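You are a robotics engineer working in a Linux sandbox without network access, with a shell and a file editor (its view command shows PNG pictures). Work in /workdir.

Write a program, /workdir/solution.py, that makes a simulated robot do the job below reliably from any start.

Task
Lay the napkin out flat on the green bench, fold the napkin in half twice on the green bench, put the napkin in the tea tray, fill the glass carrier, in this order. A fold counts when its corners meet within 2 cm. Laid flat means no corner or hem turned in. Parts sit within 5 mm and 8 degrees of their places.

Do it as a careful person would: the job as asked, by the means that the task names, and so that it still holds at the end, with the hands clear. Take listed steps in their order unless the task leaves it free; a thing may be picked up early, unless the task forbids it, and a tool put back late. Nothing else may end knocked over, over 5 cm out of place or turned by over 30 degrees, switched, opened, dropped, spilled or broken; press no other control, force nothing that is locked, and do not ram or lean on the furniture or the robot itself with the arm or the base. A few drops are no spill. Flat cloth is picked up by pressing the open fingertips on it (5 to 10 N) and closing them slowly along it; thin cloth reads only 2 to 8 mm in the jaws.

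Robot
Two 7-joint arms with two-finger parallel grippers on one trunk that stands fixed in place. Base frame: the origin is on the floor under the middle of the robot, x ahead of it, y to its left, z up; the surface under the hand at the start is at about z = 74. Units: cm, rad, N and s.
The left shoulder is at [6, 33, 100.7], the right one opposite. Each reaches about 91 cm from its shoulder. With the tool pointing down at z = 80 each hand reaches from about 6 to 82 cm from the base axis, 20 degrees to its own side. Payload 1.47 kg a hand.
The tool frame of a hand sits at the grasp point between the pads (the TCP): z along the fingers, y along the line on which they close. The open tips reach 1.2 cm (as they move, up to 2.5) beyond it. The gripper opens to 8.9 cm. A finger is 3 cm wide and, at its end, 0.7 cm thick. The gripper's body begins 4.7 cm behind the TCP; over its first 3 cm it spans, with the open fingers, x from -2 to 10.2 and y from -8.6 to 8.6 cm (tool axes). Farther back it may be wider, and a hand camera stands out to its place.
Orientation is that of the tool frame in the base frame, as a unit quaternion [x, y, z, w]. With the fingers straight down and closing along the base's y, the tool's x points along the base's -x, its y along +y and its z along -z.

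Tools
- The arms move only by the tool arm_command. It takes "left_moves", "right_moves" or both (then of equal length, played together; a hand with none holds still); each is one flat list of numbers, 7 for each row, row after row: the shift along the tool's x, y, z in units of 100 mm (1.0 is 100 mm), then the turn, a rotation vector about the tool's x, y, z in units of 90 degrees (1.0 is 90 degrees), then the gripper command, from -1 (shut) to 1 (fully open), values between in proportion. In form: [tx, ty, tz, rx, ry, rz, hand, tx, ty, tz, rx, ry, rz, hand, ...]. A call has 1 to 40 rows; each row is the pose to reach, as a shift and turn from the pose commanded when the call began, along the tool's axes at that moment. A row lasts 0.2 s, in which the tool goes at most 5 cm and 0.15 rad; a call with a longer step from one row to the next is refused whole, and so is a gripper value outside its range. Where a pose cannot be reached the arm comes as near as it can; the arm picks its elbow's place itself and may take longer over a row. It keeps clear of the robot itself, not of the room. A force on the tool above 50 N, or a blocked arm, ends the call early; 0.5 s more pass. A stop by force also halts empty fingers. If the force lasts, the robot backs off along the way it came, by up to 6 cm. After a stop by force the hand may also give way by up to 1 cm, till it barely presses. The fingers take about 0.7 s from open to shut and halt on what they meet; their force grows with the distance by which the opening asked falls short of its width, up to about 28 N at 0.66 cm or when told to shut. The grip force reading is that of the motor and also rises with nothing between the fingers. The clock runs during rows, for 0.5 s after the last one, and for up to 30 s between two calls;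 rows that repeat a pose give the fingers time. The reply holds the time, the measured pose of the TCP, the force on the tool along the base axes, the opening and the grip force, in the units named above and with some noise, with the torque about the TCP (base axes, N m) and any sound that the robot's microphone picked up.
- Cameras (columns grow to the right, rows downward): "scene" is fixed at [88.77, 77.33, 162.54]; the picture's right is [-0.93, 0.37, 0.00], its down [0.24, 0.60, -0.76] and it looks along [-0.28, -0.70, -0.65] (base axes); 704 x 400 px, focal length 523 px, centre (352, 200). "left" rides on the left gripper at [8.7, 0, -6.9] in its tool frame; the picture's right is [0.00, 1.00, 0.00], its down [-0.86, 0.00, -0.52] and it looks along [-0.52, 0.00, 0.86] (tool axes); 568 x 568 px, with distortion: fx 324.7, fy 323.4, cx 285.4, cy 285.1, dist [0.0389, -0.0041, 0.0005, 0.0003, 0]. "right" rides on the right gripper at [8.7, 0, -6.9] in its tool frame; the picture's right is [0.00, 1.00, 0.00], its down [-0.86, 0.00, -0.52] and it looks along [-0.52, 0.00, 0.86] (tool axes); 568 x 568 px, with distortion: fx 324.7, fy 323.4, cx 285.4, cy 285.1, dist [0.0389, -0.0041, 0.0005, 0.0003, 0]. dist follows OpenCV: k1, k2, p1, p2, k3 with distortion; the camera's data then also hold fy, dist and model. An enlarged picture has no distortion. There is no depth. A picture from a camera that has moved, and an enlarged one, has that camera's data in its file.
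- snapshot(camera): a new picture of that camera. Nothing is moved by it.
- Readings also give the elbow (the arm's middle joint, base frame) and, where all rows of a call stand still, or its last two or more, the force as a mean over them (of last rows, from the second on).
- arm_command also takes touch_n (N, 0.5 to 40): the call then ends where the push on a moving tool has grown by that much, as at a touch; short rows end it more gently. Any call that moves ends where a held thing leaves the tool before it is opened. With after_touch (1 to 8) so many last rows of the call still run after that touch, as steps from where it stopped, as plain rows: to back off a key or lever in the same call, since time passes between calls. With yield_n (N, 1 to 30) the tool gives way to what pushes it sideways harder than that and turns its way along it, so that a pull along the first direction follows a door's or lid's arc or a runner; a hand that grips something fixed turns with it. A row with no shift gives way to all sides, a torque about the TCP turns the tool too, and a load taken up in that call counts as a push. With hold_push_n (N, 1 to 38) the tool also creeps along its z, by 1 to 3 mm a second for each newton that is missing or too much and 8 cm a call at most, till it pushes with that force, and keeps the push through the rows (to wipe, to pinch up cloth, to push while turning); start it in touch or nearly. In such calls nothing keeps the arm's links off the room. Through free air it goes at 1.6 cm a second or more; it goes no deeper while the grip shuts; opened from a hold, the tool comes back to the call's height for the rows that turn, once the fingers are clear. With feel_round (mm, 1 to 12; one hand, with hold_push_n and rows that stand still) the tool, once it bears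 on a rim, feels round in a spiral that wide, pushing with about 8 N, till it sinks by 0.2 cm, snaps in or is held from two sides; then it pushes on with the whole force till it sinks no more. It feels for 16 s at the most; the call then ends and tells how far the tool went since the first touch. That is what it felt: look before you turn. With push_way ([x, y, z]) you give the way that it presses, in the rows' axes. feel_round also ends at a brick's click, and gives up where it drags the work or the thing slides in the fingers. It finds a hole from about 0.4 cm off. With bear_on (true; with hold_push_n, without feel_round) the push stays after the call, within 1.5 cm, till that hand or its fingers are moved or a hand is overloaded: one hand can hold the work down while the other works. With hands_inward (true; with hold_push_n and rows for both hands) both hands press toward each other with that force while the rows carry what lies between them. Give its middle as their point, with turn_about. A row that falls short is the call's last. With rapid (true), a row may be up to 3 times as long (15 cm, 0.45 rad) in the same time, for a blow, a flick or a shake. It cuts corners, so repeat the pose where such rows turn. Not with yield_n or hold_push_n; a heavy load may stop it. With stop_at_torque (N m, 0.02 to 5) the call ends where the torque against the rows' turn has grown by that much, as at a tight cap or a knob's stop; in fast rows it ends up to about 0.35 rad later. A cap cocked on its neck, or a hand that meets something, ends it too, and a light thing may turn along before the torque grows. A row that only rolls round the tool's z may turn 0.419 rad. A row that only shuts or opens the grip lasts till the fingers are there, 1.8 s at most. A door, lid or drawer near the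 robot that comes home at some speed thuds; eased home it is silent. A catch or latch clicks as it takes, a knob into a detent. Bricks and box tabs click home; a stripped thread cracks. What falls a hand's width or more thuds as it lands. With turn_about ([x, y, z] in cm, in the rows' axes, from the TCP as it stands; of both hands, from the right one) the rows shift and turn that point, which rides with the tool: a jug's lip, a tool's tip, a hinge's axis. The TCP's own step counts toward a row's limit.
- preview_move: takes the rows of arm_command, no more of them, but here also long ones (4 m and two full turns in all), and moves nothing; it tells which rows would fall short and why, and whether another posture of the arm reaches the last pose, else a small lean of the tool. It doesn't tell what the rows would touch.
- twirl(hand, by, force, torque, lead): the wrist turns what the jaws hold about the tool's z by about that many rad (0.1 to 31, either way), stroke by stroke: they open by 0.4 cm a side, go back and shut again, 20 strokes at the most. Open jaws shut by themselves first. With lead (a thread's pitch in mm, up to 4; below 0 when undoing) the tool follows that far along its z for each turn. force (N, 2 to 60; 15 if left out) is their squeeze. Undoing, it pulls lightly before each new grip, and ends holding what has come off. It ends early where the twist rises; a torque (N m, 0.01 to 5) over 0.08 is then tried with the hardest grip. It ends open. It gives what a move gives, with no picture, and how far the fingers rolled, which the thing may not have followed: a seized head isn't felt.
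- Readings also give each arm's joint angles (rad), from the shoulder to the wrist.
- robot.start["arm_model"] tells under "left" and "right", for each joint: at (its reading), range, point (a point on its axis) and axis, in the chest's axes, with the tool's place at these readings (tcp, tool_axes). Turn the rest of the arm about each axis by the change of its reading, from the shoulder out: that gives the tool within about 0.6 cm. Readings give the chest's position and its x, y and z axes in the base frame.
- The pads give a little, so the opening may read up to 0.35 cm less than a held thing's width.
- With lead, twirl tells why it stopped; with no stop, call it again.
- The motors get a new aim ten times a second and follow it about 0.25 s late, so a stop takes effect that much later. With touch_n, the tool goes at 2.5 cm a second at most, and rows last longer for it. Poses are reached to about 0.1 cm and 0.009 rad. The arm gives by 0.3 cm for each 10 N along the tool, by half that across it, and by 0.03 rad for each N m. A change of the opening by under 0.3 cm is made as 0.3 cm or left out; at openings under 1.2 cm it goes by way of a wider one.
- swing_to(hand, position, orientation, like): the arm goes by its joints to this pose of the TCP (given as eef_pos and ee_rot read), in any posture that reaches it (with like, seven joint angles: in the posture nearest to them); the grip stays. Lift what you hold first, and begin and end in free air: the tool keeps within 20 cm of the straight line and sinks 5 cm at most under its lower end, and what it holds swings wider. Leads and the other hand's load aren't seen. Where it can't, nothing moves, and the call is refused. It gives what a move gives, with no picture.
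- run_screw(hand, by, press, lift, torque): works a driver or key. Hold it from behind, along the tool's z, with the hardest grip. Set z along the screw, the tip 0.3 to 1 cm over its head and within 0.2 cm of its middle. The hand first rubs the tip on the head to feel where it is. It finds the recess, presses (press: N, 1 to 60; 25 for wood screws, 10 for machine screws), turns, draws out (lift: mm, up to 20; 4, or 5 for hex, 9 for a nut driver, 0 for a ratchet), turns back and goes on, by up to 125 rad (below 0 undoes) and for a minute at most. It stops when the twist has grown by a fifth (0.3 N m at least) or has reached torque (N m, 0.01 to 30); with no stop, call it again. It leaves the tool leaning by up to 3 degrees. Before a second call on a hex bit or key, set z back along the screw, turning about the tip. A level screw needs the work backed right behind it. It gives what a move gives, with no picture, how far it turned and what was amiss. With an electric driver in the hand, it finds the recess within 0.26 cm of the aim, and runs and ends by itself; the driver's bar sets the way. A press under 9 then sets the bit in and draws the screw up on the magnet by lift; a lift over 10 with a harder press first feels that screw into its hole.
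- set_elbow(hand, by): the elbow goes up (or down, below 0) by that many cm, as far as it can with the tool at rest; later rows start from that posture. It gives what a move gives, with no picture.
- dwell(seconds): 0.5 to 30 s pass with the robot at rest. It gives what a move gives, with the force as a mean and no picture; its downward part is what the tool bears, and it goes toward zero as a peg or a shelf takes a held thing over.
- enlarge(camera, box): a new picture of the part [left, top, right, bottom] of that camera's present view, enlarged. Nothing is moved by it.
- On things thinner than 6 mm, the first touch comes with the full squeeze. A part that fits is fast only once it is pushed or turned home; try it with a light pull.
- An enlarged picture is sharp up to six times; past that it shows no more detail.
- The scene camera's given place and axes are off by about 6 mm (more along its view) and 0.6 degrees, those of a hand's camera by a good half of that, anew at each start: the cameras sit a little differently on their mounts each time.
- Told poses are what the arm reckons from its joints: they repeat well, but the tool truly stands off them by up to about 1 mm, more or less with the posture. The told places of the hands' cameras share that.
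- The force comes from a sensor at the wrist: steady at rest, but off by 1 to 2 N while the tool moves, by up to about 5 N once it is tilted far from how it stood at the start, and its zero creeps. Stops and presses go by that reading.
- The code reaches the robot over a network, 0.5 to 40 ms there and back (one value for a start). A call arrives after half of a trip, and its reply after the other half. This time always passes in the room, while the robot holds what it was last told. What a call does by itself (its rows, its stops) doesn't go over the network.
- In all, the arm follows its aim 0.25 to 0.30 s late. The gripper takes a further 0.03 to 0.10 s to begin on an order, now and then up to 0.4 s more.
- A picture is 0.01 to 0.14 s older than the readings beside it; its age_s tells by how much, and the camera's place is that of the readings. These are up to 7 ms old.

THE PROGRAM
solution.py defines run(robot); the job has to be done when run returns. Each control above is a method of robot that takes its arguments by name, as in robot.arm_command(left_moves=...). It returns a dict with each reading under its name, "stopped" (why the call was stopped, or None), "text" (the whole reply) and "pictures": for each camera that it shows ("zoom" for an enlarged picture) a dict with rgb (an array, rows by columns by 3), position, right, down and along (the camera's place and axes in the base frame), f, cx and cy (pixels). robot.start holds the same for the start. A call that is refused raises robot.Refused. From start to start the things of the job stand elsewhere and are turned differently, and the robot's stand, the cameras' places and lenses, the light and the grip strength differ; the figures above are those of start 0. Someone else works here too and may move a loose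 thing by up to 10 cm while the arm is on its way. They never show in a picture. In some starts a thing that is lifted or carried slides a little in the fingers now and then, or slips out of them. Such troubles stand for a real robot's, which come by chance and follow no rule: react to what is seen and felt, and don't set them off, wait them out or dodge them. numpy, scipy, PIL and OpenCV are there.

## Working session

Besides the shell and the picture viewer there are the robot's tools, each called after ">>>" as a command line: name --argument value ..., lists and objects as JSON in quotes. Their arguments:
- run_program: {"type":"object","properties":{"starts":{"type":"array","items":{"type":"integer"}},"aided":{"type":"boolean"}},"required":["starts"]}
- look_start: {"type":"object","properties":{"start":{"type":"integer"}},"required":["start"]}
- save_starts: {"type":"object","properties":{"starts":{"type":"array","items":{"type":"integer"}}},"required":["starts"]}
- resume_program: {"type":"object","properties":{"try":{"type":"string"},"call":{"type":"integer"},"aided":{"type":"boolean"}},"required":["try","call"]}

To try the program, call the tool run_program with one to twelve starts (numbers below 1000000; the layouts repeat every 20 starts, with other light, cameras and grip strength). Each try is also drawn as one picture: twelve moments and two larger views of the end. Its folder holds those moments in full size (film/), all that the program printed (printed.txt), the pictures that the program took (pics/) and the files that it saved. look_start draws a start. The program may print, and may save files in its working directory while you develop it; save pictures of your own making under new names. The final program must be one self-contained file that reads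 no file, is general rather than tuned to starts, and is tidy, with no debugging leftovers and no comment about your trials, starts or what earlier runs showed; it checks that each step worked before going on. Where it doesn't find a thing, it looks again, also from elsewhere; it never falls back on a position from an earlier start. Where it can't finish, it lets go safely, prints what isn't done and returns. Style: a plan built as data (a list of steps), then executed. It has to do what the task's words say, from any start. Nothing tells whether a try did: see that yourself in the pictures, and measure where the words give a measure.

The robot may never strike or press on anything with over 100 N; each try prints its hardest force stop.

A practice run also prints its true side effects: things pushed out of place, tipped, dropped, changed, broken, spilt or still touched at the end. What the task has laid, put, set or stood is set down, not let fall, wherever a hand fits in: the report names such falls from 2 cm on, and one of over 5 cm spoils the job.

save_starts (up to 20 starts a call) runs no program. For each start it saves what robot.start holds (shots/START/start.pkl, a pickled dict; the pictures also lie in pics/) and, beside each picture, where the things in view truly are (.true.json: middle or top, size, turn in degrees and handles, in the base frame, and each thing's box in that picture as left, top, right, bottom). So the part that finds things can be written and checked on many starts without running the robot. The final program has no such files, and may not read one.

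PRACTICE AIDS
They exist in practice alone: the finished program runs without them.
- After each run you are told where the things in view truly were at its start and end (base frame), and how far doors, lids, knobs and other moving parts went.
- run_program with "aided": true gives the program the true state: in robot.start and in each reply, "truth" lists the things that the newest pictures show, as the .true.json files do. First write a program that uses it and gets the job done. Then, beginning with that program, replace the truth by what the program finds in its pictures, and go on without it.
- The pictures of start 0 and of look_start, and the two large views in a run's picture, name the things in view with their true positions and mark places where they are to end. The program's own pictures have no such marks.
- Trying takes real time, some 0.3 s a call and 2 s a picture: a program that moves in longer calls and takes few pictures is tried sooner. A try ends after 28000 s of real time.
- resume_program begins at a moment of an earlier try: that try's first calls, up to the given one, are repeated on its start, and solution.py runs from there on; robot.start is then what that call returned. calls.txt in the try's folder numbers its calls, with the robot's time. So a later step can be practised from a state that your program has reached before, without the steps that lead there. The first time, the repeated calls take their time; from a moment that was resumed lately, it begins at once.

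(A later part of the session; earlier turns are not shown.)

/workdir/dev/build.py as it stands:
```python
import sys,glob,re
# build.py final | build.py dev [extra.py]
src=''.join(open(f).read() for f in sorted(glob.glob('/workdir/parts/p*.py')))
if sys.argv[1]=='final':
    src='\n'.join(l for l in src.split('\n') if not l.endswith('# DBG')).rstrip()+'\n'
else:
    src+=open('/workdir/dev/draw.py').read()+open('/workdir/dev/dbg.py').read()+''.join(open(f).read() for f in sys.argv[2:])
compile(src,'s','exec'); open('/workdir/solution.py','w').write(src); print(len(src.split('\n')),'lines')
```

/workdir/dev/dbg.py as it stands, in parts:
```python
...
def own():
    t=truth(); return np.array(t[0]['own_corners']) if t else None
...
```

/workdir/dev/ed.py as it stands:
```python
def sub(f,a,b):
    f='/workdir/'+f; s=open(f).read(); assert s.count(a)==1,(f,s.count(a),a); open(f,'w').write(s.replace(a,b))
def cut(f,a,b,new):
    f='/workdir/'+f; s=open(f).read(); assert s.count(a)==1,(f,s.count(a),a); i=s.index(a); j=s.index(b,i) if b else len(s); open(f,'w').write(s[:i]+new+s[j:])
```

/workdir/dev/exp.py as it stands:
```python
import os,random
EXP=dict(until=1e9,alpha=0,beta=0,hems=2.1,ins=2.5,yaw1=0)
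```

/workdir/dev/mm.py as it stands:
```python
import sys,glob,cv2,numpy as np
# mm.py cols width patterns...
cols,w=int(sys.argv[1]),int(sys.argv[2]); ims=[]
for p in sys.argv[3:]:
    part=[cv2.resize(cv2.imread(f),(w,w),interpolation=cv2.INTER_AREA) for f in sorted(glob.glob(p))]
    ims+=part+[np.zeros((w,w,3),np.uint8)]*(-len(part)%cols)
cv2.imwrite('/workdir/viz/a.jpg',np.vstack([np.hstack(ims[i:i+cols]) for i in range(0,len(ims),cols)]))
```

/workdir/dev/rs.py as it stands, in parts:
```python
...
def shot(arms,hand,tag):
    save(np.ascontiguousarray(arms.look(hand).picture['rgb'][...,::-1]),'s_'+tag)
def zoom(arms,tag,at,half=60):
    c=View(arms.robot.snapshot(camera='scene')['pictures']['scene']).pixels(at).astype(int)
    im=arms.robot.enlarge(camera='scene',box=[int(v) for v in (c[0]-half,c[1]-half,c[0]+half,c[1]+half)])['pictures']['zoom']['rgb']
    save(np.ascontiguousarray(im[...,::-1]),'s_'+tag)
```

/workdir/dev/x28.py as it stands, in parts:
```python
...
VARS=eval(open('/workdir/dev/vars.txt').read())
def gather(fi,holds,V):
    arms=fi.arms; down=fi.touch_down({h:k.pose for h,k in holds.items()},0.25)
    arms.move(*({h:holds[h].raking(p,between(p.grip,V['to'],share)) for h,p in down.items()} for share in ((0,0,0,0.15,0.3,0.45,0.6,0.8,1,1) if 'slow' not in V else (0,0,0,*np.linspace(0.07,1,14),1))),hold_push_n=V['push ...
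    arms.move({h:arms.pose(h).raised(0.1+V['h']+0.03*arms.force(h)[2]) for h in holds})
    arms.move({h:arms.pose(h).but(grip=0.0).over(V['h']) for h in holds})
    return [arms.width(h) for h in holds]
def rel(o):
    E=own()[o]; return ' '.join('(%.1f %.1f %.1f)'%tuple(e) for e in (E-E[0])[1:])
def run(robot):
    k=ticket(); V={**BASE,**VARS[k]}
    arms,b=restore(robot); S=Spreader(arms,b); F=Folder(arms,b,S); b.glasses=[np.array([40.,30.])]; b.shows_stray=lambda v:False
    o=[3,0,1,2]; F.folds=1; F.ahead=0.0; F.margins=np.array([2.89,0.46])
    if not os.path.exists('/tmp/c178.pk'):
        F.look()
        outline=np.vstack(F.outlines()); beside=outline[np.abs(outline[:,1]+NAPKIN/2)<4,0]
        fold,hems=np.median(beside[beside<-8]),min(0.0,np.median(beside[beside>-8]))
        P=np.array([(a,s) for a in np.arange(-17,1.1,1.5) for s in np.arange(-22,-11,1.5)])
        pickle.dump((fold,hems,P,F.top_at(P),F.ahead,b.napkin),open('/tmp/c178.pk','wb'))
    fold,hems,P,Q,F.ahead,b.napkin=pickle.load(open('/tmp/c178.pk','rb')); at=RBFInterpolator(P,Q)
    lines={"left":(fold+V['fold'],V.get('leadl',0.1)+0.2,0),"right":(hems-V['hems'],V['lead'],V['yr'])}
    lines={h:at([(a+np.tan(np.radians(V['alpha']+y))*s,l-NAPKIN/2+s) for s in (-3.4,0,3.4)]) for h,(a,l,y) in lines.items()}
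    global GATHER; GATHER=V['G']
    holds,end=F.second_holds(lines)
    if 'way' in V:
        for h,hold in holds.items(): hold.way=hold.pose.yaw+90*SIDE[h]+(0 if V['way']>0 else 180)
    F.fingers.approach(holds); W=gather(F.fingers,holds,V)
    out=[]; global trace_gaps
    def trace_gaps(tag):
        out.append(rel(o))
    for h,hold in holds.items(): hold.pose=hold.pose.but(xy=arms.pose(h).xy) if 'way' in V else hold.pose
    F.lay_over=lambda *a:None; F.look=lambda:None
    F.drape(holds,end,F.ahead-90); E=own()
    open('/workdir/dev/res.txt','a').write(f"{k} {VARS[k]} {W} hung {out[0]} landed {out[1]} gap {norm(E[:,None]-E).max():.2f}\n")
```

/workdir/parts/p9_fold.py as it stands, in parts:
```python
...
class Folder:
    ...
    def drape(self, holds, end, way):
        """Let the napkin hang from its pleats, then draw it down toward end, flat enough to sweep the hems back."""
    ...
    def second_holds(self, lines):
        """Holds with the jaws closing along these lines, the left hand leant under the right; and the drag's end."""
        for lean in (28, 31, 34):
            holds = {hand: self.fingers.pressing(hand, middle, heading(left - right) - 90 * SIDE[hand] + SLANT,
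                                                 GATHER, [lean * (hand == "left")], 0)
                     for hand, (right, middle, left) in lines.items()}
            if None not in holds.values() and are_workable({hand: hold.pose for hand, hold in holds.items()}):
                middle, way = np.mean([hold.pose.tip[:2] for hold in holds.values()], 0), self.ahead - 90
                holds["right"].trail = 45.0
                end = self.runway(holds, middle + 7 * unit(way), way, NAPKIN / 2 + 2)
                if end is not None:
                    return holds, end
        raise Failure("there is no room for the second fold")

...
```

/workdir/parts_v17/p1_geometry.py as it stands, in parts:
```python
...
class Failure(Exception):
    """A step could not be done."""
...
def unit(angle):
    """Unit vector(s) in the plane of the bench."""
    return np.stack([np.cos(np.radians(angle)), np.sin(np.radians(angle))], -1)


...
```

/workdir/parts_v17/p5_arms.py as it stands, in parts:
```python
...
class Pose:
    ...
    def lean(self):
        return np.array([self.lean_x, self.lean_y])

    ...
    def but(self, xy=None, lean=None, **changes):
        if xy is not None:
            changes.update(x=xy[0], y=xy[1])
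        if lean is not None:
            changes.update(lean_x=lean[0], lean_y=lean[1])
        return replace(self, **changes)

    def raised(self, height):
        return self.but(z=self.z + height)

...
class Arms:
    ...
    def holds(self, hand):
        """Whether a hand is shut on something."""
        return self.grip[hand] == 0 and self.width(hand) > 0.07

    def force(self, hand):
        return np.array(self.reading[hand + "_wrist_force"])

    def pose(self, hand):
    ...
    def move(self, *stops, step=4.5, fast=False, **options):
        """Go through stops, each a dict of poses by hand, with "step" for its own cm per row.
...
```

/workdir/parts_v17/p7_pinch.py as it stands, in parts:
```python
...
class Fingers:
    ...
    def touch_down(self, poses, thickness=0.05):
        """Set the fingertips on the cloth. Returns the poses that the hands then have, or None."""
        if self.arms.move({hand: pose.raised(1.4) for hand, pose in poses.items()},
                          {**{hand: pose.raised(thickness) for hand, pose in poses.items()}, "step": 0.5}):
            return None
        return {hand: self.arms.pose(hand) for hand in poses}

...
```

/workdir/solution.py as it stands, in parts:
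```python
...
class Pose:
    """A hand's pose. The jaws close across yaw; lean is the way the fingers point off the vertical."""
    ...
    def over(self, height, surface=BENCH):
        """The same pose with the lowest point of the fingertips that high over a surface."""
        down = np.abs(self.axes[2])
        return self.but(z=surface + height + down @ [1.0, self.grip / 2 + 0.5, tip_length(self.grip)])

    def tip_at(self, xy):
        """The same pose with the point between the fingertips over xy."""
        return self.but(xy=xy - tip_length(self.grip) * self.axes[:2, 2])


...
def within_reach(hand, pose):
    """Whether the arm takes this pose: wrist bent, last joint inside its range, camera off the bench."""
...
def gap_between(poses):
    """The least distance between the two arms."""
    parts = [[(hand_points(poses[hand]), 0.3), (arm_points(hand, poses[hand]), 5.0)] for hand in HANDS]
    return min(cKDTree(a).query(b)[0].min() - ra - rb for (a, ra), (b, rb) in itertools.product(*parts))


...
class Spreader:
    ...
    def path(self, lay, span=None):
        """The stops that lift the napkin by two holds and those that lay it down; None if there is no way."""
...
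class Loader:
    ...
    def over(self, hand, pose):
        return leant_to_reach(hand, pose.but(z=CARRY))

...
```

>>> resume_program --try "083_start178" --call 112 --aided true

```text
start 178: the program ran to its end; ended at 243 s after 9 calls; force stops 0; side effects: napkin is still touched; picture: runs/092_start178/film.png
truly, at the start (base frame, cm): napkin middle [52.0, -15.0, 76.1], its own corners [[53.4, -13.5, 74.1], [42.5, -20.2, 74.6], [46.4, -12.5, 75.2], [53.2, -17.6, 78.9]], 17% lying open; green bench top [69.8, -14.8, 74.0], turned -90.0 degrees; tea tray top [52.8, -47.9, 74.4], turned -101.0 degrees; glass carrier middle [62.5, 12.2, 80.7], turned -101.0 degrees; chai glass middle [38.7, 6.3, 78.0], turned -82.0 degrees; chai glass middle [39.3, 18.6, 78.0], turned -105.0 degrees; chai glass middle [46.6, 8.8, 78.0], turned -81.0 degrees; chai glass middle [50.1, 19.2, 78.0], turned -84.0 degrees; tea tray middle [52.8, -47.9, 75.1], turned -101.0 degrees
truly, at the end (base frame, cm): napkin middle [41.5, -15.9, 74.4], its own corners [[51.3, -7.2, 74.2], [42.1, -9.4, 74.1], [47.5, -8.2, 74.1], [50.6, -7.5, 74.7]], 27% lying open; green bench top [69.8, -14.8, 74.0], turned -90.0 degrees; tea tray top [52.8, -47.9, 74.4], turned -101.0 degrees; glass carrier middle [62.5, 12.2, 80.7], turned -101.0 degrees; chai glass middle [46.7, 30.3, 78.0], turned -83.0 degrees; chai glass middle [39.3, 18.6, 78.0], turned -105.0 degrees; chai glass middle [58.4, 28.8, 78.0], turned -82.0 degrees; chai glass middle [50.1, 19.2, 78.0], turned -84.0 degrees; tea tray middle [52.8, -47.9, 75.1], turned -101.0 degrees
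```

```bash
cd /workdir; tail -1 dev/res.txt
```

```text
2 {'G': 5.3} [0.24, 0.28] hung (1.3 -1.7 0.0) (-4.9 -3.2 -2.8) (-1.1 -2.8 -0.1) landed (0.7 0.3 -0.5) (-8.5 -1.9 -0.6) (-3.1 -0.7 -0.6) gap 9.46
```

```bash
cd /workdir; python3 - <<'E'
exec(open('/workdir/dev/ed.py').read())
f='dev/x28.py'
sub(f,'''    arms.move({h:arms.pose(h).raised(0.1+V['h']''','''    zoom(arms,'gath',arms.pose('right').tip,45); shot(arms,'right','gathR')
    arms.move({h:arms.pose(h).raised(0.1+V['h']''')
sub(f,'''        out.append(rel(o))''','''        out.append(rel(o))
        if len(out)==1:
            zoom(arms,'hung',arms.pose('right').tip-(3,0,6),55); shot(arms,'right','hungR'); shot(arms,'left','hungL')
            open('/workdir/dev/res.txt','a').write(f"{k} {VARS[k]} {W} hung {out[0]}\\n"); raise Failure()''')
sub(f,'''    F.drape(holds,end,F.ahead-90); E=own()''','''    try: F.drape(holds,end,F.ahead-90); E=own()
    except Failure: return''')
E
python3 dev/build.py dev dev/exp.py dev/rs.py dev/x28.py
```

```text
2375 lines
```

>>> resume_program --try "083_start178" --call 112 --aided true

```text
start 178: the program ran to its end; ended at 239 s after 15 calls; force stops 0; side effects: napkin is still touched; picture: runs/093_start178/film.png
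truly, at the start (base frame, cm): napkin middle [52.0, -15.0, 76.1], its own corners [[53.4, -13.5, 74.1], [42.5, -20.2, 74.6], [46.4, -12.5, 75.2], [53.2, -17.6, 78.9]], 17% lying open; green bench top [69.8, -14.8, 74.0], turned -90.0 degrees; tea tray top [52.8, -47.9, 74.4], turned -101.0 degrees; glass carrier middle [62.5, 12.2, 80.7], turned -101.0 degrees; chai glass middle [38.7, 6.3, 78.0], turned -82.0 degrees; chai glass middle [39.3, 18.6, 78.0], turned -105.0 degrees; chai glass middle [46.6, 8.8, 78.0], turned -81.0 degrees; chai glass middle [50.1, 19.2, 78.0], turned -84.0 degrees; tea tray middle [52.8, -47.9, 75.1], turned -101.0 degrees
truly, at the end (base frame, cm): napkin middle [42.1, 1.5, 84.6], its own corners [[51.0, 1.5, 76.6], [47.8, -0.2, 74.8], [49.3, -0.1, 76.7], [49.8, 3.3, 76.9]], 8% lying open; green bench top [69.8, -14.8, 74.0], turned -90.0 degrees; tea tray top [52.8, -47.9, 74.4], turned -101.0 degrees; glass carrier middle [62.5, 12.2, 80.7], turned -101.0 degrees; chai glass middle [46.7, 30.3, 78.0], turned -83.0 degrees; chai glass middle [39.3, 18.6, 78.0], turned -105.0 degrees; chai glass middle [58.4, 28.8, 78.0], turned -82.0 degrees; chai glass middle [50.1, 19.2, 78.0], turned -84.0 degrees
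```

```bash
cd /workdir; tail -1 dev/res.txt; python3 dev/mm.py 3 1950 runs/093_start178/d*_s_*.jpg
```

```text
3 {'to': 1.0, 'h': 0.25} [0.28, 0.28] hung (1.1 -1.7 -0.3) (-2.1 -3.6 -2.1) (-0.6 -3.5 -0.2)
```

View /workdir/viz/a.jpg

```text
read_image /workdir/viz/a.jpg failed: ret.returncode=1, ret.stderr=b'convert: the picture is 5850x9750 pixels; each side may be at most 4096\n'
```

```bash
cd /workdir; python3 - <<'E'
import cv2,glob,numpy as np
fs=sorted(glob.glob('runs/093_start178/d*_s_*.jpg')); print(fs)
ims=[cv2.resize(cv2.imread(f),(650,650)) for f in fs]; ims+= [ims[0]*0]*(6-len(ims))
cv2.imwrite('viz/a.jpg',np.vstack([np.hstack(ims[:3]),np.hstack(ims[3:])]))
E
```

```text
['runs/093_start178/d01_s_gath.jpg', 'runs/093_start178/d02_s_gathR.jpg', 'runs/093_start178/d03_s_hung.jpg', 'runs/093_start178/d04_s_hungR.jpg', 'runs/093_start178/d05_s_hungL.jpg']
```

View /workdir/viz/a.jpg

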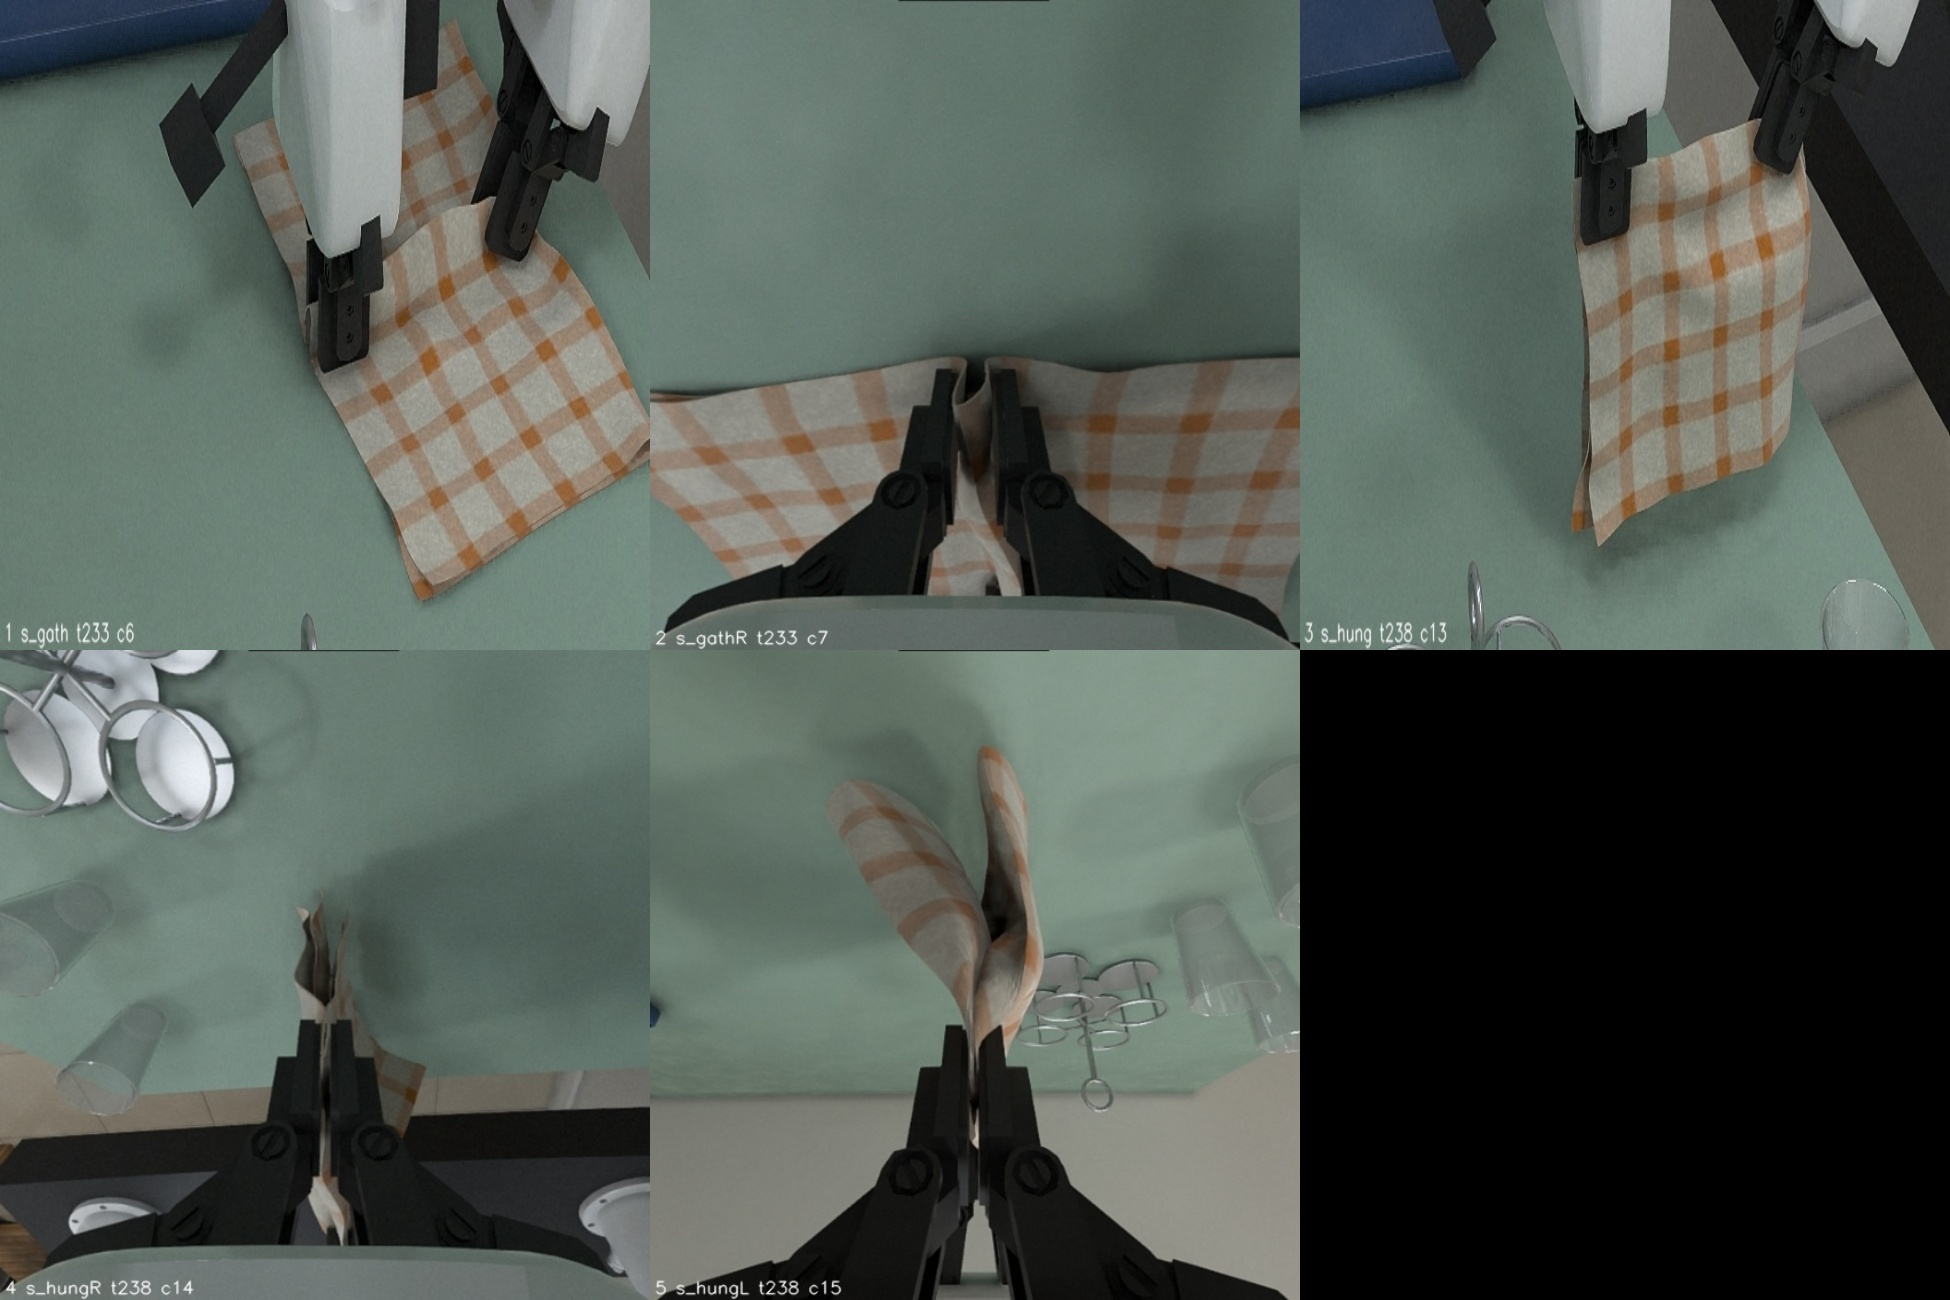

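```bash
cd /workdir; sed -n 1,75p parts/p5_arms.py; grep -n "class Arms" -A110 parts/p5_arms.py; tail -12 runs/093_start178/calls.txt | cut -c1-300; cat runs/093_start178/moves.txt | cut -c1-330
```

```text
# ---------------------------------------------------------------- poses of a hand
@dataclass(frozen=True)
class Pose:
    """A hand's pose. The jaws close across yaw; lean is the way the fingers point off the vertical."""
    x: float
    y: float
    z: float
    yaw: float = 90.0
    lean_x: float = 0.0
    lean_y: float = 0.0
    grip: float = OPEN

    @property
    def xy(self):
        return np.array([self.x, self.y])

    @property
    def place(self):
        return np.array([self.x, self.y, self.z])

    @property
    def lean(self):
        return np.array([self.lean_x, self.lean_y])

    @cached_property
    def axes(self):
        tilt = cv2.Rodrigues(np.radians([self.lean_y, -self.lean_x, 0.0]))[0]
        cos, sin = unit(self.yaw)
        return tilt @ np.array([[-cos, -sin, 0], [-sin, cos, 0], [0, 0, -1]])

    @property
    def tip(self):
        """The point between the fingertips."""
        return self.place + tip_length(self.grip) * self.axes[:, 2]

    @property
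    def numbers(self):
        return np.array([self.x, self.y, self.z, self.yaw, self.lean_x, self.lean_y, self.grip])

    def but(self, xy=None, lean=None, **changes):
        if xy is not None:
            changes.update(x=xy[0], y=xy[1])
        if lean is not None:
            changes.update(lean_x=lean[0], lean_y=lean[1])
        return replace(self, **changes)

    def raised(self, height):
        return self.but(z=self.z + height)

    def over(self, height, surface=BENCH):
        """The same pose with the lowest point of the fingertips that high over a surface."""
        down = np.abs(self.axes[2])
        return self.but(z=surface + height + down @ [1.0, self.grip / 2 + 0.5, tip_length(self.grip)])

    def tip_at(self, xy):
        """The same pose with the point between the fingertips over xy."""
        return self.but(xy=xy - tip_length(self.grip) * self.axes[:2, 2])


def tip_length(grip):
    """How far the fingertips reach beyond the TCP."""
    return np.interp(grip, (0, 2, 4.5, 6, 7.5, OPEN), (2.55, 2.55, 2.4, 2.15, 1.75, 1.2))


def wrist_of(hand, pose):
    along = pose.axes[:, 2]
    flange = pose.place - 24.7 * along
    across = SHOULDER[hand] - flange
    across = across - (across @ along) * along
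    return flange + 7.6 * across / norm(across)


def bearing(hand, xy):
    return heading(xy - SHOULDER[hand][:2])

166:class Arms:
167-    """Moves both arms through poses and keeps their newest readings."""
168-
169-    def __init__(self, robot):
170-        self.robot, self.reading = robot, robot.start
171-        self.grip = {hand: self.width(hand) if robot.start[hand + "_gripper_force"] < 8 else 0.0
172-                     for hand in HANDS}
173-        self.mounts = {hand: np.zeros(6) for hand in HANDS}
174-        self.aside = {"left": 36.0, "right": -45.0}     # y at which an idle hand waits
175-
176-    @property
177-    def clock(self):
178-        return self.reading["time_s"] - self.robot.start["time_s"]
179-
180-    def width(self, hand):
181-        return self.reading[hand + "_gripper_width"]
182-
183-    def holds(self, hand):
184-        """Whether a hand is shut on something."""
185-        return self.grip[hand] == 0 and self.width(hand) > 0.07
186-
187-    def force(self, hand):
188-        return np.array(self.reading[hand + "_wrist_force"])
189-
190-    def pose(self, hand):
191-        place = np.array(self.reading[hand + "_eef_pos"], float)
192-        axes = Rotation.from_quat(self.reading[hand + "_ee_rot"]).as_matrix()
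193-        lean = axes[:2, 2] / np.sinc(np.arccos(np.clip(-axes[2, 2], -1, 1)) / np.pi) * 180 / np.pi
194-        yaw = -heading((Pose(0, 0, 0, 0, *lean).axes.T @ axes)[:2, 0])
195-        roll = np.degrees(self.reading[hand + "_joint angles"][6]) * SIDE[hand]
196-        rough = bearing(hand, place[:2]) + 180 + roll
197-        return Pose(*place, rough + wrap(yaw - rough), *lean, self.grip[hand])
198-
199-    def look(self, hand):
200-        return View(self.robot.snapshot(camera=hand)["pictures"][hand], self.mounts[hand])
201-
202-    def move(self, *stops, step=4.5, fast=False, **options):
203-        """Go through stops, each a dict of poses by hand, with "step" for its own cm per row.
204-
205-        Returns why the move was stopped, or None.
206-        """
207-        now = {hand: self.pose(hand).numbers for hand in HANDS if any(hand in stop for stop in stops)}
208-        rows = []
209-        for stop in stops:
210-            goal = {hand: stop[hand].numbers if hand in stop else now[hand] for hand in now}
211-            count = stop.get("rows", 1)
212-            for hand in now:
213-                change = goal[hand] - now[hand]
214-                count = max(count, math.ceil(norm(change[:3]) / stop.get("step", 9.0 if fast else step)),
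215-                            math.ceil(norm(change[3:6]) / (20 if fast else 7.5)))
216-            rows += [{hand: Pose(*(now[hand] + (goal[hand] - now[hand]) * (k + 1) / count)) for hand in now}
217-                     for k in range(count)]
218-            now = goal
219-        while rows:
220-            count = 1
221-            while count < min(len(rows), 40) and all(
222-                    np.abs(pose.numbers - rows[0][hand].numbers)[3:6].sum() < 150
223-                    for hand, pose in rows[count].items()):
224-                count += 1
225-            part, rows = rows[:count], rows[count:]
226-            moves = {hand + "_moves": [number for row in part for number in self.row(hand, row[hand])]
227-                     for hand in now}
228-            try:
229-                self.reading = self.robot.arm_command(**moves, **options, **({"rapid": True} if fast else {}))
230-            except self.robot.Refused as refusal:
231-                trace("refused", refusal)  # DBG
232-                return str(refusal)
233-            trace_move(self, part[-1])  # DBG
234-            self.grip.update({hand: pose.grip for hand, pose in part[-1].items()})
235-            if self.reading["stopped"]:
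236-                return self.reading["stopped"]
237-            if "out of reach" in self.reading["text"]:
238-                return "out of reach"
239-        return None
240-
241-    def row(self, hand, goal):
242-        """A pose as a row of arm_command."""
243-        now = self.pose(hand)
244-        turn = Rotation.from_matrix(now.axes.T @ goal.axes).as_rotvec()
245-        numbers = [*((goal.place - now.place) @ now.axes / 10), *(turn / (np.pi / 2)),
246-                   np.clip(2 * goal.grip / OPEN - 1, -1, 1)]
247-        return [float(number) for number in numbers]
248-
249-    def arrived(self, poses, slack=0.5):
250-        return all(norm(self.pose(hand).place - pose.place) < slack
251-                   and norm((self.pose(hand).numbers - pose.numbers)[3:6]) < 4 for hand, pose in poses.items())
252-
253-    def untwist(self, hand):
254-        """Swing an arm whose joints have drifted back to the posture with the elbow straight up."""
255-        joints = self.reading[hand + "_joint angles"]
256-        if self.holds(hand) or abs(joints[2]) < 0.7 and abs(joints[4]) < 1.4 and joints[5] > 0:
257-            return
258-        pose, side = self.pose(hand), SIDE[hand]
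259-        way = bearing(hand, pose.xy)
260-        pose = pose.but(z=max(pose.z, CLEAR + 4), yaw=np.clip(pose.yaw, way + 40, way + 320))
261-        pose = leant_to_reach(hand, pose)
262-        like = np.radians([-side * way, 0, 0, 120, 0, 70, side * (pose.yaw - way - 180)])
263-        try:
264-            self.reading = self.robot.swing_to(hand=hand, position=pose.place.tolist(), like=like.tolist(),
265-                                               orientation=Rotation.from_matrix(pose.axes).as_quat().tolist())
266-            trace_move(self, {hand: pose})  # DBG
267-        except self.robot.Refused as refusal:
268-            trace("refused swing", refusal)  # DBG
269-            return
270-
271-    def raise_elbows(self):
272-        """Bring up an elbow that has swung aside, toward the other arm."""
273-        for hand in HANDS:
274-            upright = elbow_of(hand, wrist_of(hand, self.pose(hand)))
275-            if SIDE[hand] * (upright - self.reading[hand + "_elbow"])[1] > 9:
276-                trace("   elbow", hand, upright, self.reading[hand + "_elbow"])  # DBG
116 232.8 s arm_command
117 232.8 s snapshot
118 232.9 s enlarge
119 232.9 s snapshot
120 234.3 s arm_command
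121 235.2 s arm_command
122 237.5 s arm_command
123 239.0 s dwell
124 239.0 s snapshot
125 239.1 s enlarge
126 239.1 s snapshot
127 239.1 s snapshot
1 224.8 real 2 l [ 38.1  36.1 101.9  83.4  -0.2  -0.1] w3.01 F[-0.2, 0.1, -0.2] J[  -5  -30   -1  136    0   74 -102] 
2 228.1 real 5 l [ 36.6 -15.   81.6   0.9  28.2   0.7] w6.79 F[-0.1, 0.1, 0.1] J[ 31  31  38 112 -64  50 -69] r [ 49.5 -14.3  81.4 177.6   0.2   0.2] w6.75 F[0.3, 0.0, 0.3] J[ 22  14   1 127   0  39  26] 
3 229.4 real 8 l [ 36.6 -15.1  76.6   0.6  28.    0. ] w6.83 F[-0.3, 0.1, 2.4] J[ 34  37  34 111 -71  47 -64] r [ 49.4 -14.3  76.2 177.6  -0.3  -0.1] w6.75 F[0.6, -0.2, 0.3] J[ 25  21  -2 127   1  32  25] 
4 232.8 real 19 l [ 37.  -15.4  77.    0.5  28.2  -0.3] w1.08 F[0.4, -1.2, 9.7] J[ 33  37  34 111 -71  46 -64] r [ 49.7 -14.1  76.6 177.4   0.2  -0.1] w1.23 F[0.2, -0.7, 9.9] J[ 26  21  -2 127   1  32  25] 
8 234.3 real 28 l [ 36.9 -15.   77.1   0.4  27.9   0.3] w0.63 F[0.1, 0.5, 2.3] J[ 33  37  34 111 -70  47 -65] r [ 49.4 -14.2  76.7 177.4  -0.2  -0.3] w0.94 F[0.6, 0.0, 0.5] J[ 26  20  -2 128   1  32  25] 
9 235.2 real 33 l [ 37.  -15.   77.1   0.4  27.9   0.2] w0.28 F[0.5, -0.1, 2.9] J[ 33  37  34 111 -70  47 -65] r [ 49.4 -14.2  76.8 177.4  -0.2  -0.3] w0.28 F[-0.2, -0.1, -0.2] J[ 26  20  -2 128   1  32  25] 
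10 237.5 real 46 l [36.1  1.6 92.8 -2.4 28.  -1.3] w0.28 F[2.3, 0.2, 0.1] J[  17  -17   36  146  -22   32 -112] r [ 49.3   1.3  93.  175.   -0.2   0.1] w0.28 F[-2.5, 0.1, -0.2] J[ 35  17   4 101  -1  62  44] 
```

```bash
cd /workdir; cat > /tmp/e2.py <<'E'
exec(open('/workdir/dev/ed.py').read())
f='dev/x28.py'
cut(f,'''    arms=fi.arms; down=fi.touch_down''','''    arms.move(*({h:holds[h].raking''','''    arms=fi.arms; tq=lambda h:np.array(arms.reading[h+'_torque'])*100; zero={h:(tq(h),arms.force(h)) for h in holds}
    down=fi.touch_down({h:k.pose for h,k in holds.items()},0.25); LOG=[]
    for it in range(V.get('level',0)):
        arms.move({**down,'rows':4},hold_push_n=V['push'])
        for h in holds:
            p=arms.pose(h); F=arms.force(h)-zero[h][1]; across=unit(p.yaw+90)
            t=(tq(h)-zero[h][0]-np.cross(p.tip-p.place,F))[:2]@unit(p.yaw)
            LOG.append(f"{h[0]} Fz {F[2]:.1f} t {t:.1f} e {t/max(F[2],1):.1f} roll {p.lean@across:.2f}")
            down[h]=p.but(lean=p.lean+(0.022*t*across if it<V['level']-1 else 0))
    open('/workdir/dev/res.txt','a').write('   '+' | '.join(LOG)+'\\n')
''')
sub(f,'''zoom(arms,'gath',arms.pose('right').tip,45); shot''','shot')
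sub(f,'''zoom(arms,'hung',arms.pose('right').tip-(3,0,6),55); shot(arms,'right','hungR'); shot(arms,'left','hungL')''','pass')
E
python3 /tmp/e2.py; echo '[0,0,0,0,dict(level=4,push=14),dict(push=20,level=1),dict(level=3,push=9)]' > dev/vars.txt; python3 dev/build.py dev dev/exp.py dev/rs.py dev/x28.py
```

```text
2384 lines
```

>>> resume_program --try "083_start178" --call 112 --aided true

```text
start 178: the program ran to its end; ended at 253 s after 13 calls; force stops 0; side effects: napkin is still touched; picture: runs/094_start178/film.png
truly, at the start (base frame, cm): napkin middle [52.0, -15.0, 76.1], its own corners [[53.4, -13.5, 74.1], [42.5, -20.2, 74.6], [46.4, -12.5, 75.2], [53.2, -17.6, 78.9]], 17% lying open; green bench top [69.8, -14.8, 74.0], turned -90.0 degrees; tea tray top [52.8, -47.9, 74.4], turned -101.0 degrees; glass carrier middle [62.5, 12.2, 80.7], turned -101.0 degrees; chai glass middle [38.7, 6.3, 78.0], turned -82.0 degrees; chai glass middle [39.3, 18.6, 78.0], turned -105.0 degrees; chai glass middle [46.6, 8.8, 78.0], turned -81.0 degrees; chai glass middle [50.1, 19.2, 78.0], turned -84.0 degrees; tea tray middle [52.8, -47.9, 75.1], turned -101.0 degrees
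truly, at the end (base frame, cm): napkin middle [42.1, 1.4, 84.4], its own corners [[51.6, 1.1, 76.8], [46.9, -0.4, 74.5], [49.1, -0.3, 76.3], [50.4, 2.4, 76.9]], 8% lying open; green bench top [69.8, -14.8, 74.0], turned -90.0 degrees; tea tray top [52.8, -47.9, 74.4], turned -101.0 degrees; glass carrier middle [62.5, 12.2, 80.7], turned -101.0 degrees; chai glass middle [46.7, 30.3, 78.0], turned -83.0 degrees; chai glass middle [39.3, 18.6, 78.0], turned -105.0 degrees; chai glass middle [58.4, 28.8, 78.0], turned -82.0 degrees; chai glass middle [50.1, 19.2, 78.0], turned -84.0 degrees
```

```bash
cd /workdir; tail -2 dev/res.txt
```

```text
   l Fz 13.4 t 23.1 e 1.7 roll -0.14 | r Fz 13.2 t 1.5 e 0.1 roll -0.35 | l Fz 14.4 t 14.8 e 1.0 roll 0.11 | r Fz 13.2 t -0.5 e -0.0 roll -0.46 | l Fz 14.2 t 8.2 e 0.6 roll 0.37 | r Fz 13.1 t -3.0 e -0.2 roll -0.46 | l Fz 13.9 t 1.7 e 0.1 roll 0.52 | r Fz 12.6 t -5.9 e -0.5 roll -0.58
4 {'level': 4, 'push': 14} [0.63, 0.32] hung (1.2 -1.3 -0.1) (-3.5 -2.7 -2.4) (-1.3 -2.6 -0.6)
```

```bash
cd /workdir; python3 - <<'E'
import cv2,glob,numpy as np
fs=sorted(glob.glob('runs/09[34]_start178/pics/*right*.png')); print(fs)
ims=[cv2.imread(f) for f in (fs[0],fs[-1])] if len(fs)<4 else [cv2.imread(f) for f in fs]
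sel=[cv2.imread(f) for f in glob.glob('runs/09[34]_start178/d*gathR.jpg')]
cv2.imwrite('viz/a.jpg',np.vstack([cv2.convertScaleAbs(cv2.resize(i[280:480,20:548],None,fx=3.6,fy=3.6,interpolation=cv2.INTER_CUBIC),alpha=1.6) for i in sel]))
E
```

```text
['runs/093_start178/pics/140_right.png', 'runs/093_start178/pics/147_right.png', 'runs/093_start178/pics/154_right.png', 'runs/094_start178/pics/140_right.png', 'runs/094_start178/pics/151_right.png']
```

View /workdir/viz/a.jpg

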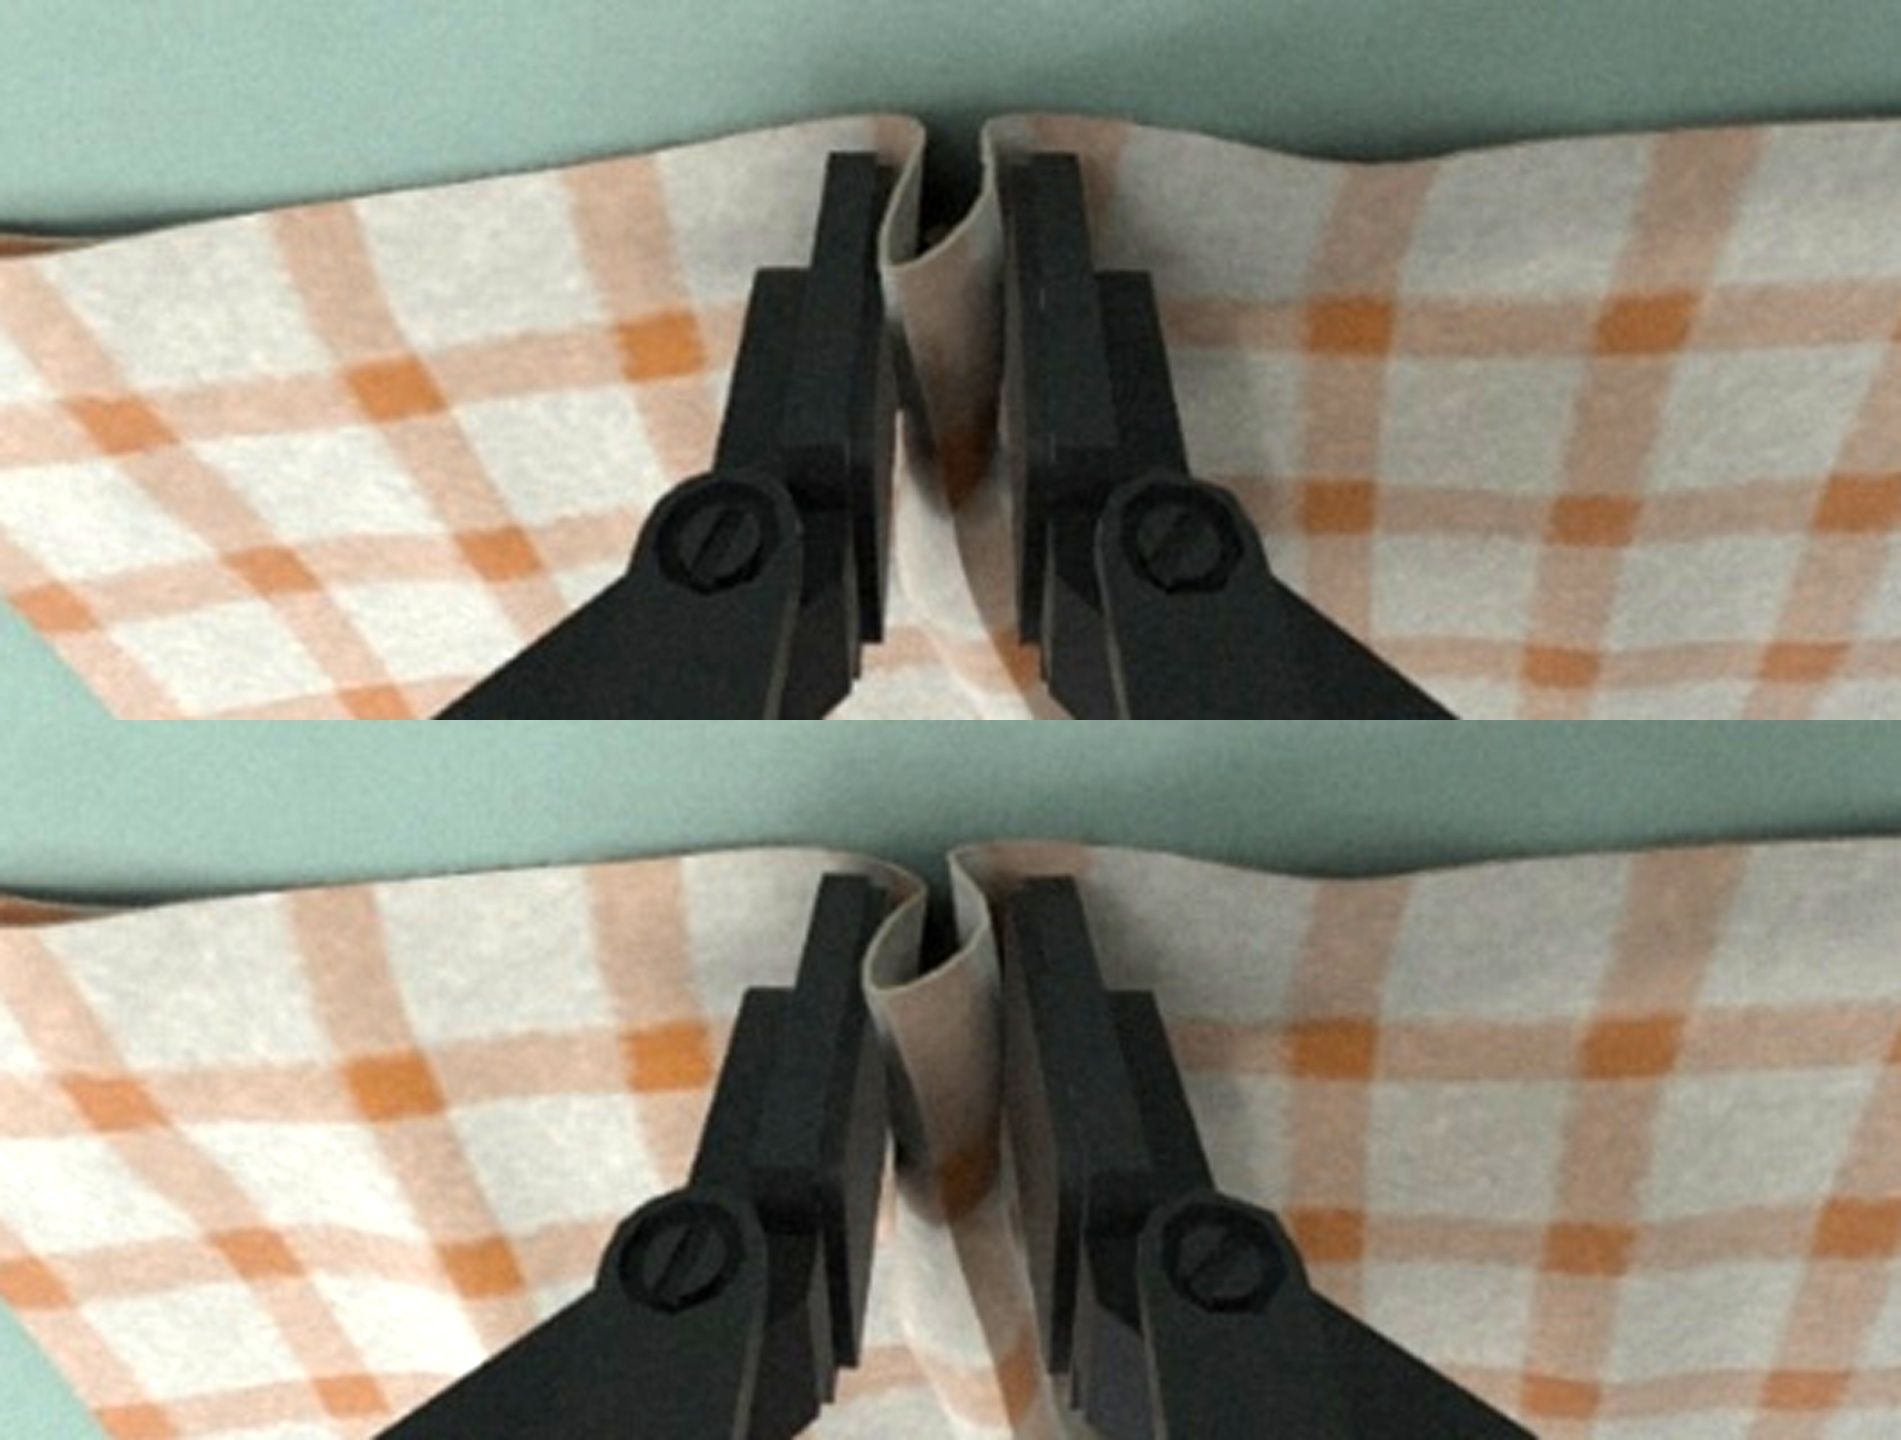

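```bash
cd /workdir; cat > /tmp/g.py <<'E'
import sys; sys.path.insert(0,'/workdir')
from solution import *
for d in (12.4,11.5,11,10.5,10,9.5):
    out=[]
    for lean,rl in ((28,0),(31,0),(34,0),(37,0),(28,-8),(28,8),(28,12)):
        L=Pose(0,0,0,0,*(lean*unit(0)),6.8).over(0).tip_at(np.array([37.5,-15])); R=Pose(0,0,0,180,*(rl*unit(180)),6.8).over(0).tip_at(np.array([37.5+d,-15]))
        out.append('%d/%d: %.1f %s'%(lean,rl,gap_between({'left':L,'right':R}),int(within_reach('left',L))+int(within_reach('right',R))))
    print(d,out)
E
python3 /tmp/g.py; echo '[0,0,0,0,0,dict(hems=3.9,fold=2.6),dict(hems=3.4,fold=2.7)]' > dev/vars.txt; sed -i 's/for lean in (28, 31, 34):/for lean in (28, 31, 34, 37):/' parts/p9_fold.py; python3 - <<'E'
exec(open('/workdir/dev/ed.py').read())
sub('dev/x28.py',"""; raise Failure()""","")
E
python3 dev/build.py dev dev/exp.py dev/rs.py dev/x28.py
```

```text
12.4 ['28/0: 5.7 2', '31/0: 6.4 2', '34/0: 7.0 1', '37/0: 7.5 1', '28/-8: 3.3 2', '28/8: 7.3 2', '28/12: 7.9 2']
11.5 ['28/0: 4.9 2', '31/0: 5.5 2', '34/0: 6.1 1', '37/0: 6.7 1', '28/-8: 2.7 2', '28/8: 6.4 2', '28/12: 7.0 2']
11 ['28/0: 4.4 2', '31/0: 5.0 2', '34/0: 5.6 1', '37/0: 6.2 1', '28/-8: 2.5 2', '28/8: 5.9 2', '28/12: 6.6 2']
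10.5 ['28/0: 3.9 2', '31/0: 4.5 2', '34/0: 5.1 1', '37/0: 5.7 1', '28/-8: 2.1 2', '28/8: 5.4 2', '28/12: 6.1 2']
10 ['28/0: 3.4 2', '31/0: 4.0 2', '34/0: 4.6 1', '37/0: 5.2 1', '28/-8: 1.7 2', '28/8: 4.9 2', '28/12: 5.6 2']
9.5 ['28/0: 2.9 2', '31/0: 3.5 2', '34/0: 4.1 1', '37/0: 4.7 1', '28/-8: 1.2 2', '28/8: 4.4 2', '28/12: 5.1 2']
2384 lines
```

```bash
cd /workdir; sed -i 's/for lean in (28, 31, 34, 37):/for lean in (28, 31, 34):/' parts/p9_fold.py; echo '[0,0,0,0,0,dict(hems=4.1,fold=2.9),dict(hems=3.4,fold=2.7)]' > dev/vars.txt; python3 dev/build.py dev dev/exp.py dev/rs.py dev/x28.py
```

```text
2384 lines
```

>>> resume_program --try "083_start178" --call 112 --aided true

```text
start 178: the program ran to its end; ended at 245 s after 10 calls; force stops 0; side effects: napkin is still touched; picture: runs/095_start178/film.png
truly, at the start (base frame, cm): napkin middle [52.0, -15.0, 76.1], its own corners [[53.4, -13.5, 74.1], [42.5, -20.2, 74.6], [46.4, -12.5, 75.2], [53.2, -17.6, 78.9]], 17% lying open; green bench top [69.8, -14.8, 74.0], turned -90.0 degrees; tea tray top [52.8, -47.9, 74.4], turned -101.0 degrees; glass carrier middle [62.5, 12.2, 80.7], turned -101.0 degrees; chai glass middle [38.7, 6.3, 78.0], turned -82.0 degrees; chai glass middle [39.3, 18.6, 78.0], turned -105.0 degrees; chai glass middle [46.6, 8.8, 78.0], turned -81.0 degrees; chai glass middle [50.1, 19.2, 78.0], turned -84.0 degrees; tea tray middle [52.8, -47.9, 75.1], turned -101.0 degrees
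truly, at the end (base frame, cm): napkin middle [42.4, -15.8, 74.5], its own corners [[51.3, -7.7, 74.2], [45.3, -8.6, 74.1], [49.4, -8.5, 74.1], [50.8, -7.9, 74.8]], 24% lying open; green bench top [69.8, -14.8, 74.0], turned -90.0 degrees; tea tray top [52.8, -47.9, 74.4], turned -101.0 degrees; glass carrier middle [62.5, 12.2, 80.7], turned -101.0 degrees; chai glass middle [46.7, 30.3, 78.0], turned -83.0 degrees; chai glass middle [39.3, 18.6, 78.0], turned -105.0 degrees; chai glass middle [58.4, 28.8, 78.0], turned -82.0 degrees; chai glass middle [50.1, 19.2, 78.0], turned -84.0 degrees; tea tray middle [52.8, -47.9, 75.1], turned -101.0 degrees
```

```bash
cd /workdir; tail -2 dev/res.txt; python3 - <<'E'
import cv2,glob,numpy as np
sel=[cv2.imread(f) for f in glob.glob('runs/095_start178/d*gathR.jpg')]
cv2.imwrite('viz/a.jpg',np.vstack([cv2.convertScaleAbs(cv2.resize(i[220:480,20:548],None,fx=3,fy=3,interpolation=cv2.INTER_CUBIC),alpha=1.6) for i in sel]))
E
```

```text
5 {'hems': 4.1, 'fold': 2.9} [0.28, 0.28] hung (1.3 -0.7 -0.3) (-1.2 -4.5 -2.3) (0.6 -4.6 -0.5)
5 {'hems': 4.1, 'fold': 2.9} [0.28, 0.28] hung (1.3 -0.7 -0.3) (-1.2 -4.5 -2.3) (0.6 -4.6 -0.5) landed (0.5 0.2 -0.6) (-5.5 -0.7 -0.7) (-1.4 -0.6 -0.7) gap 6.07
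```

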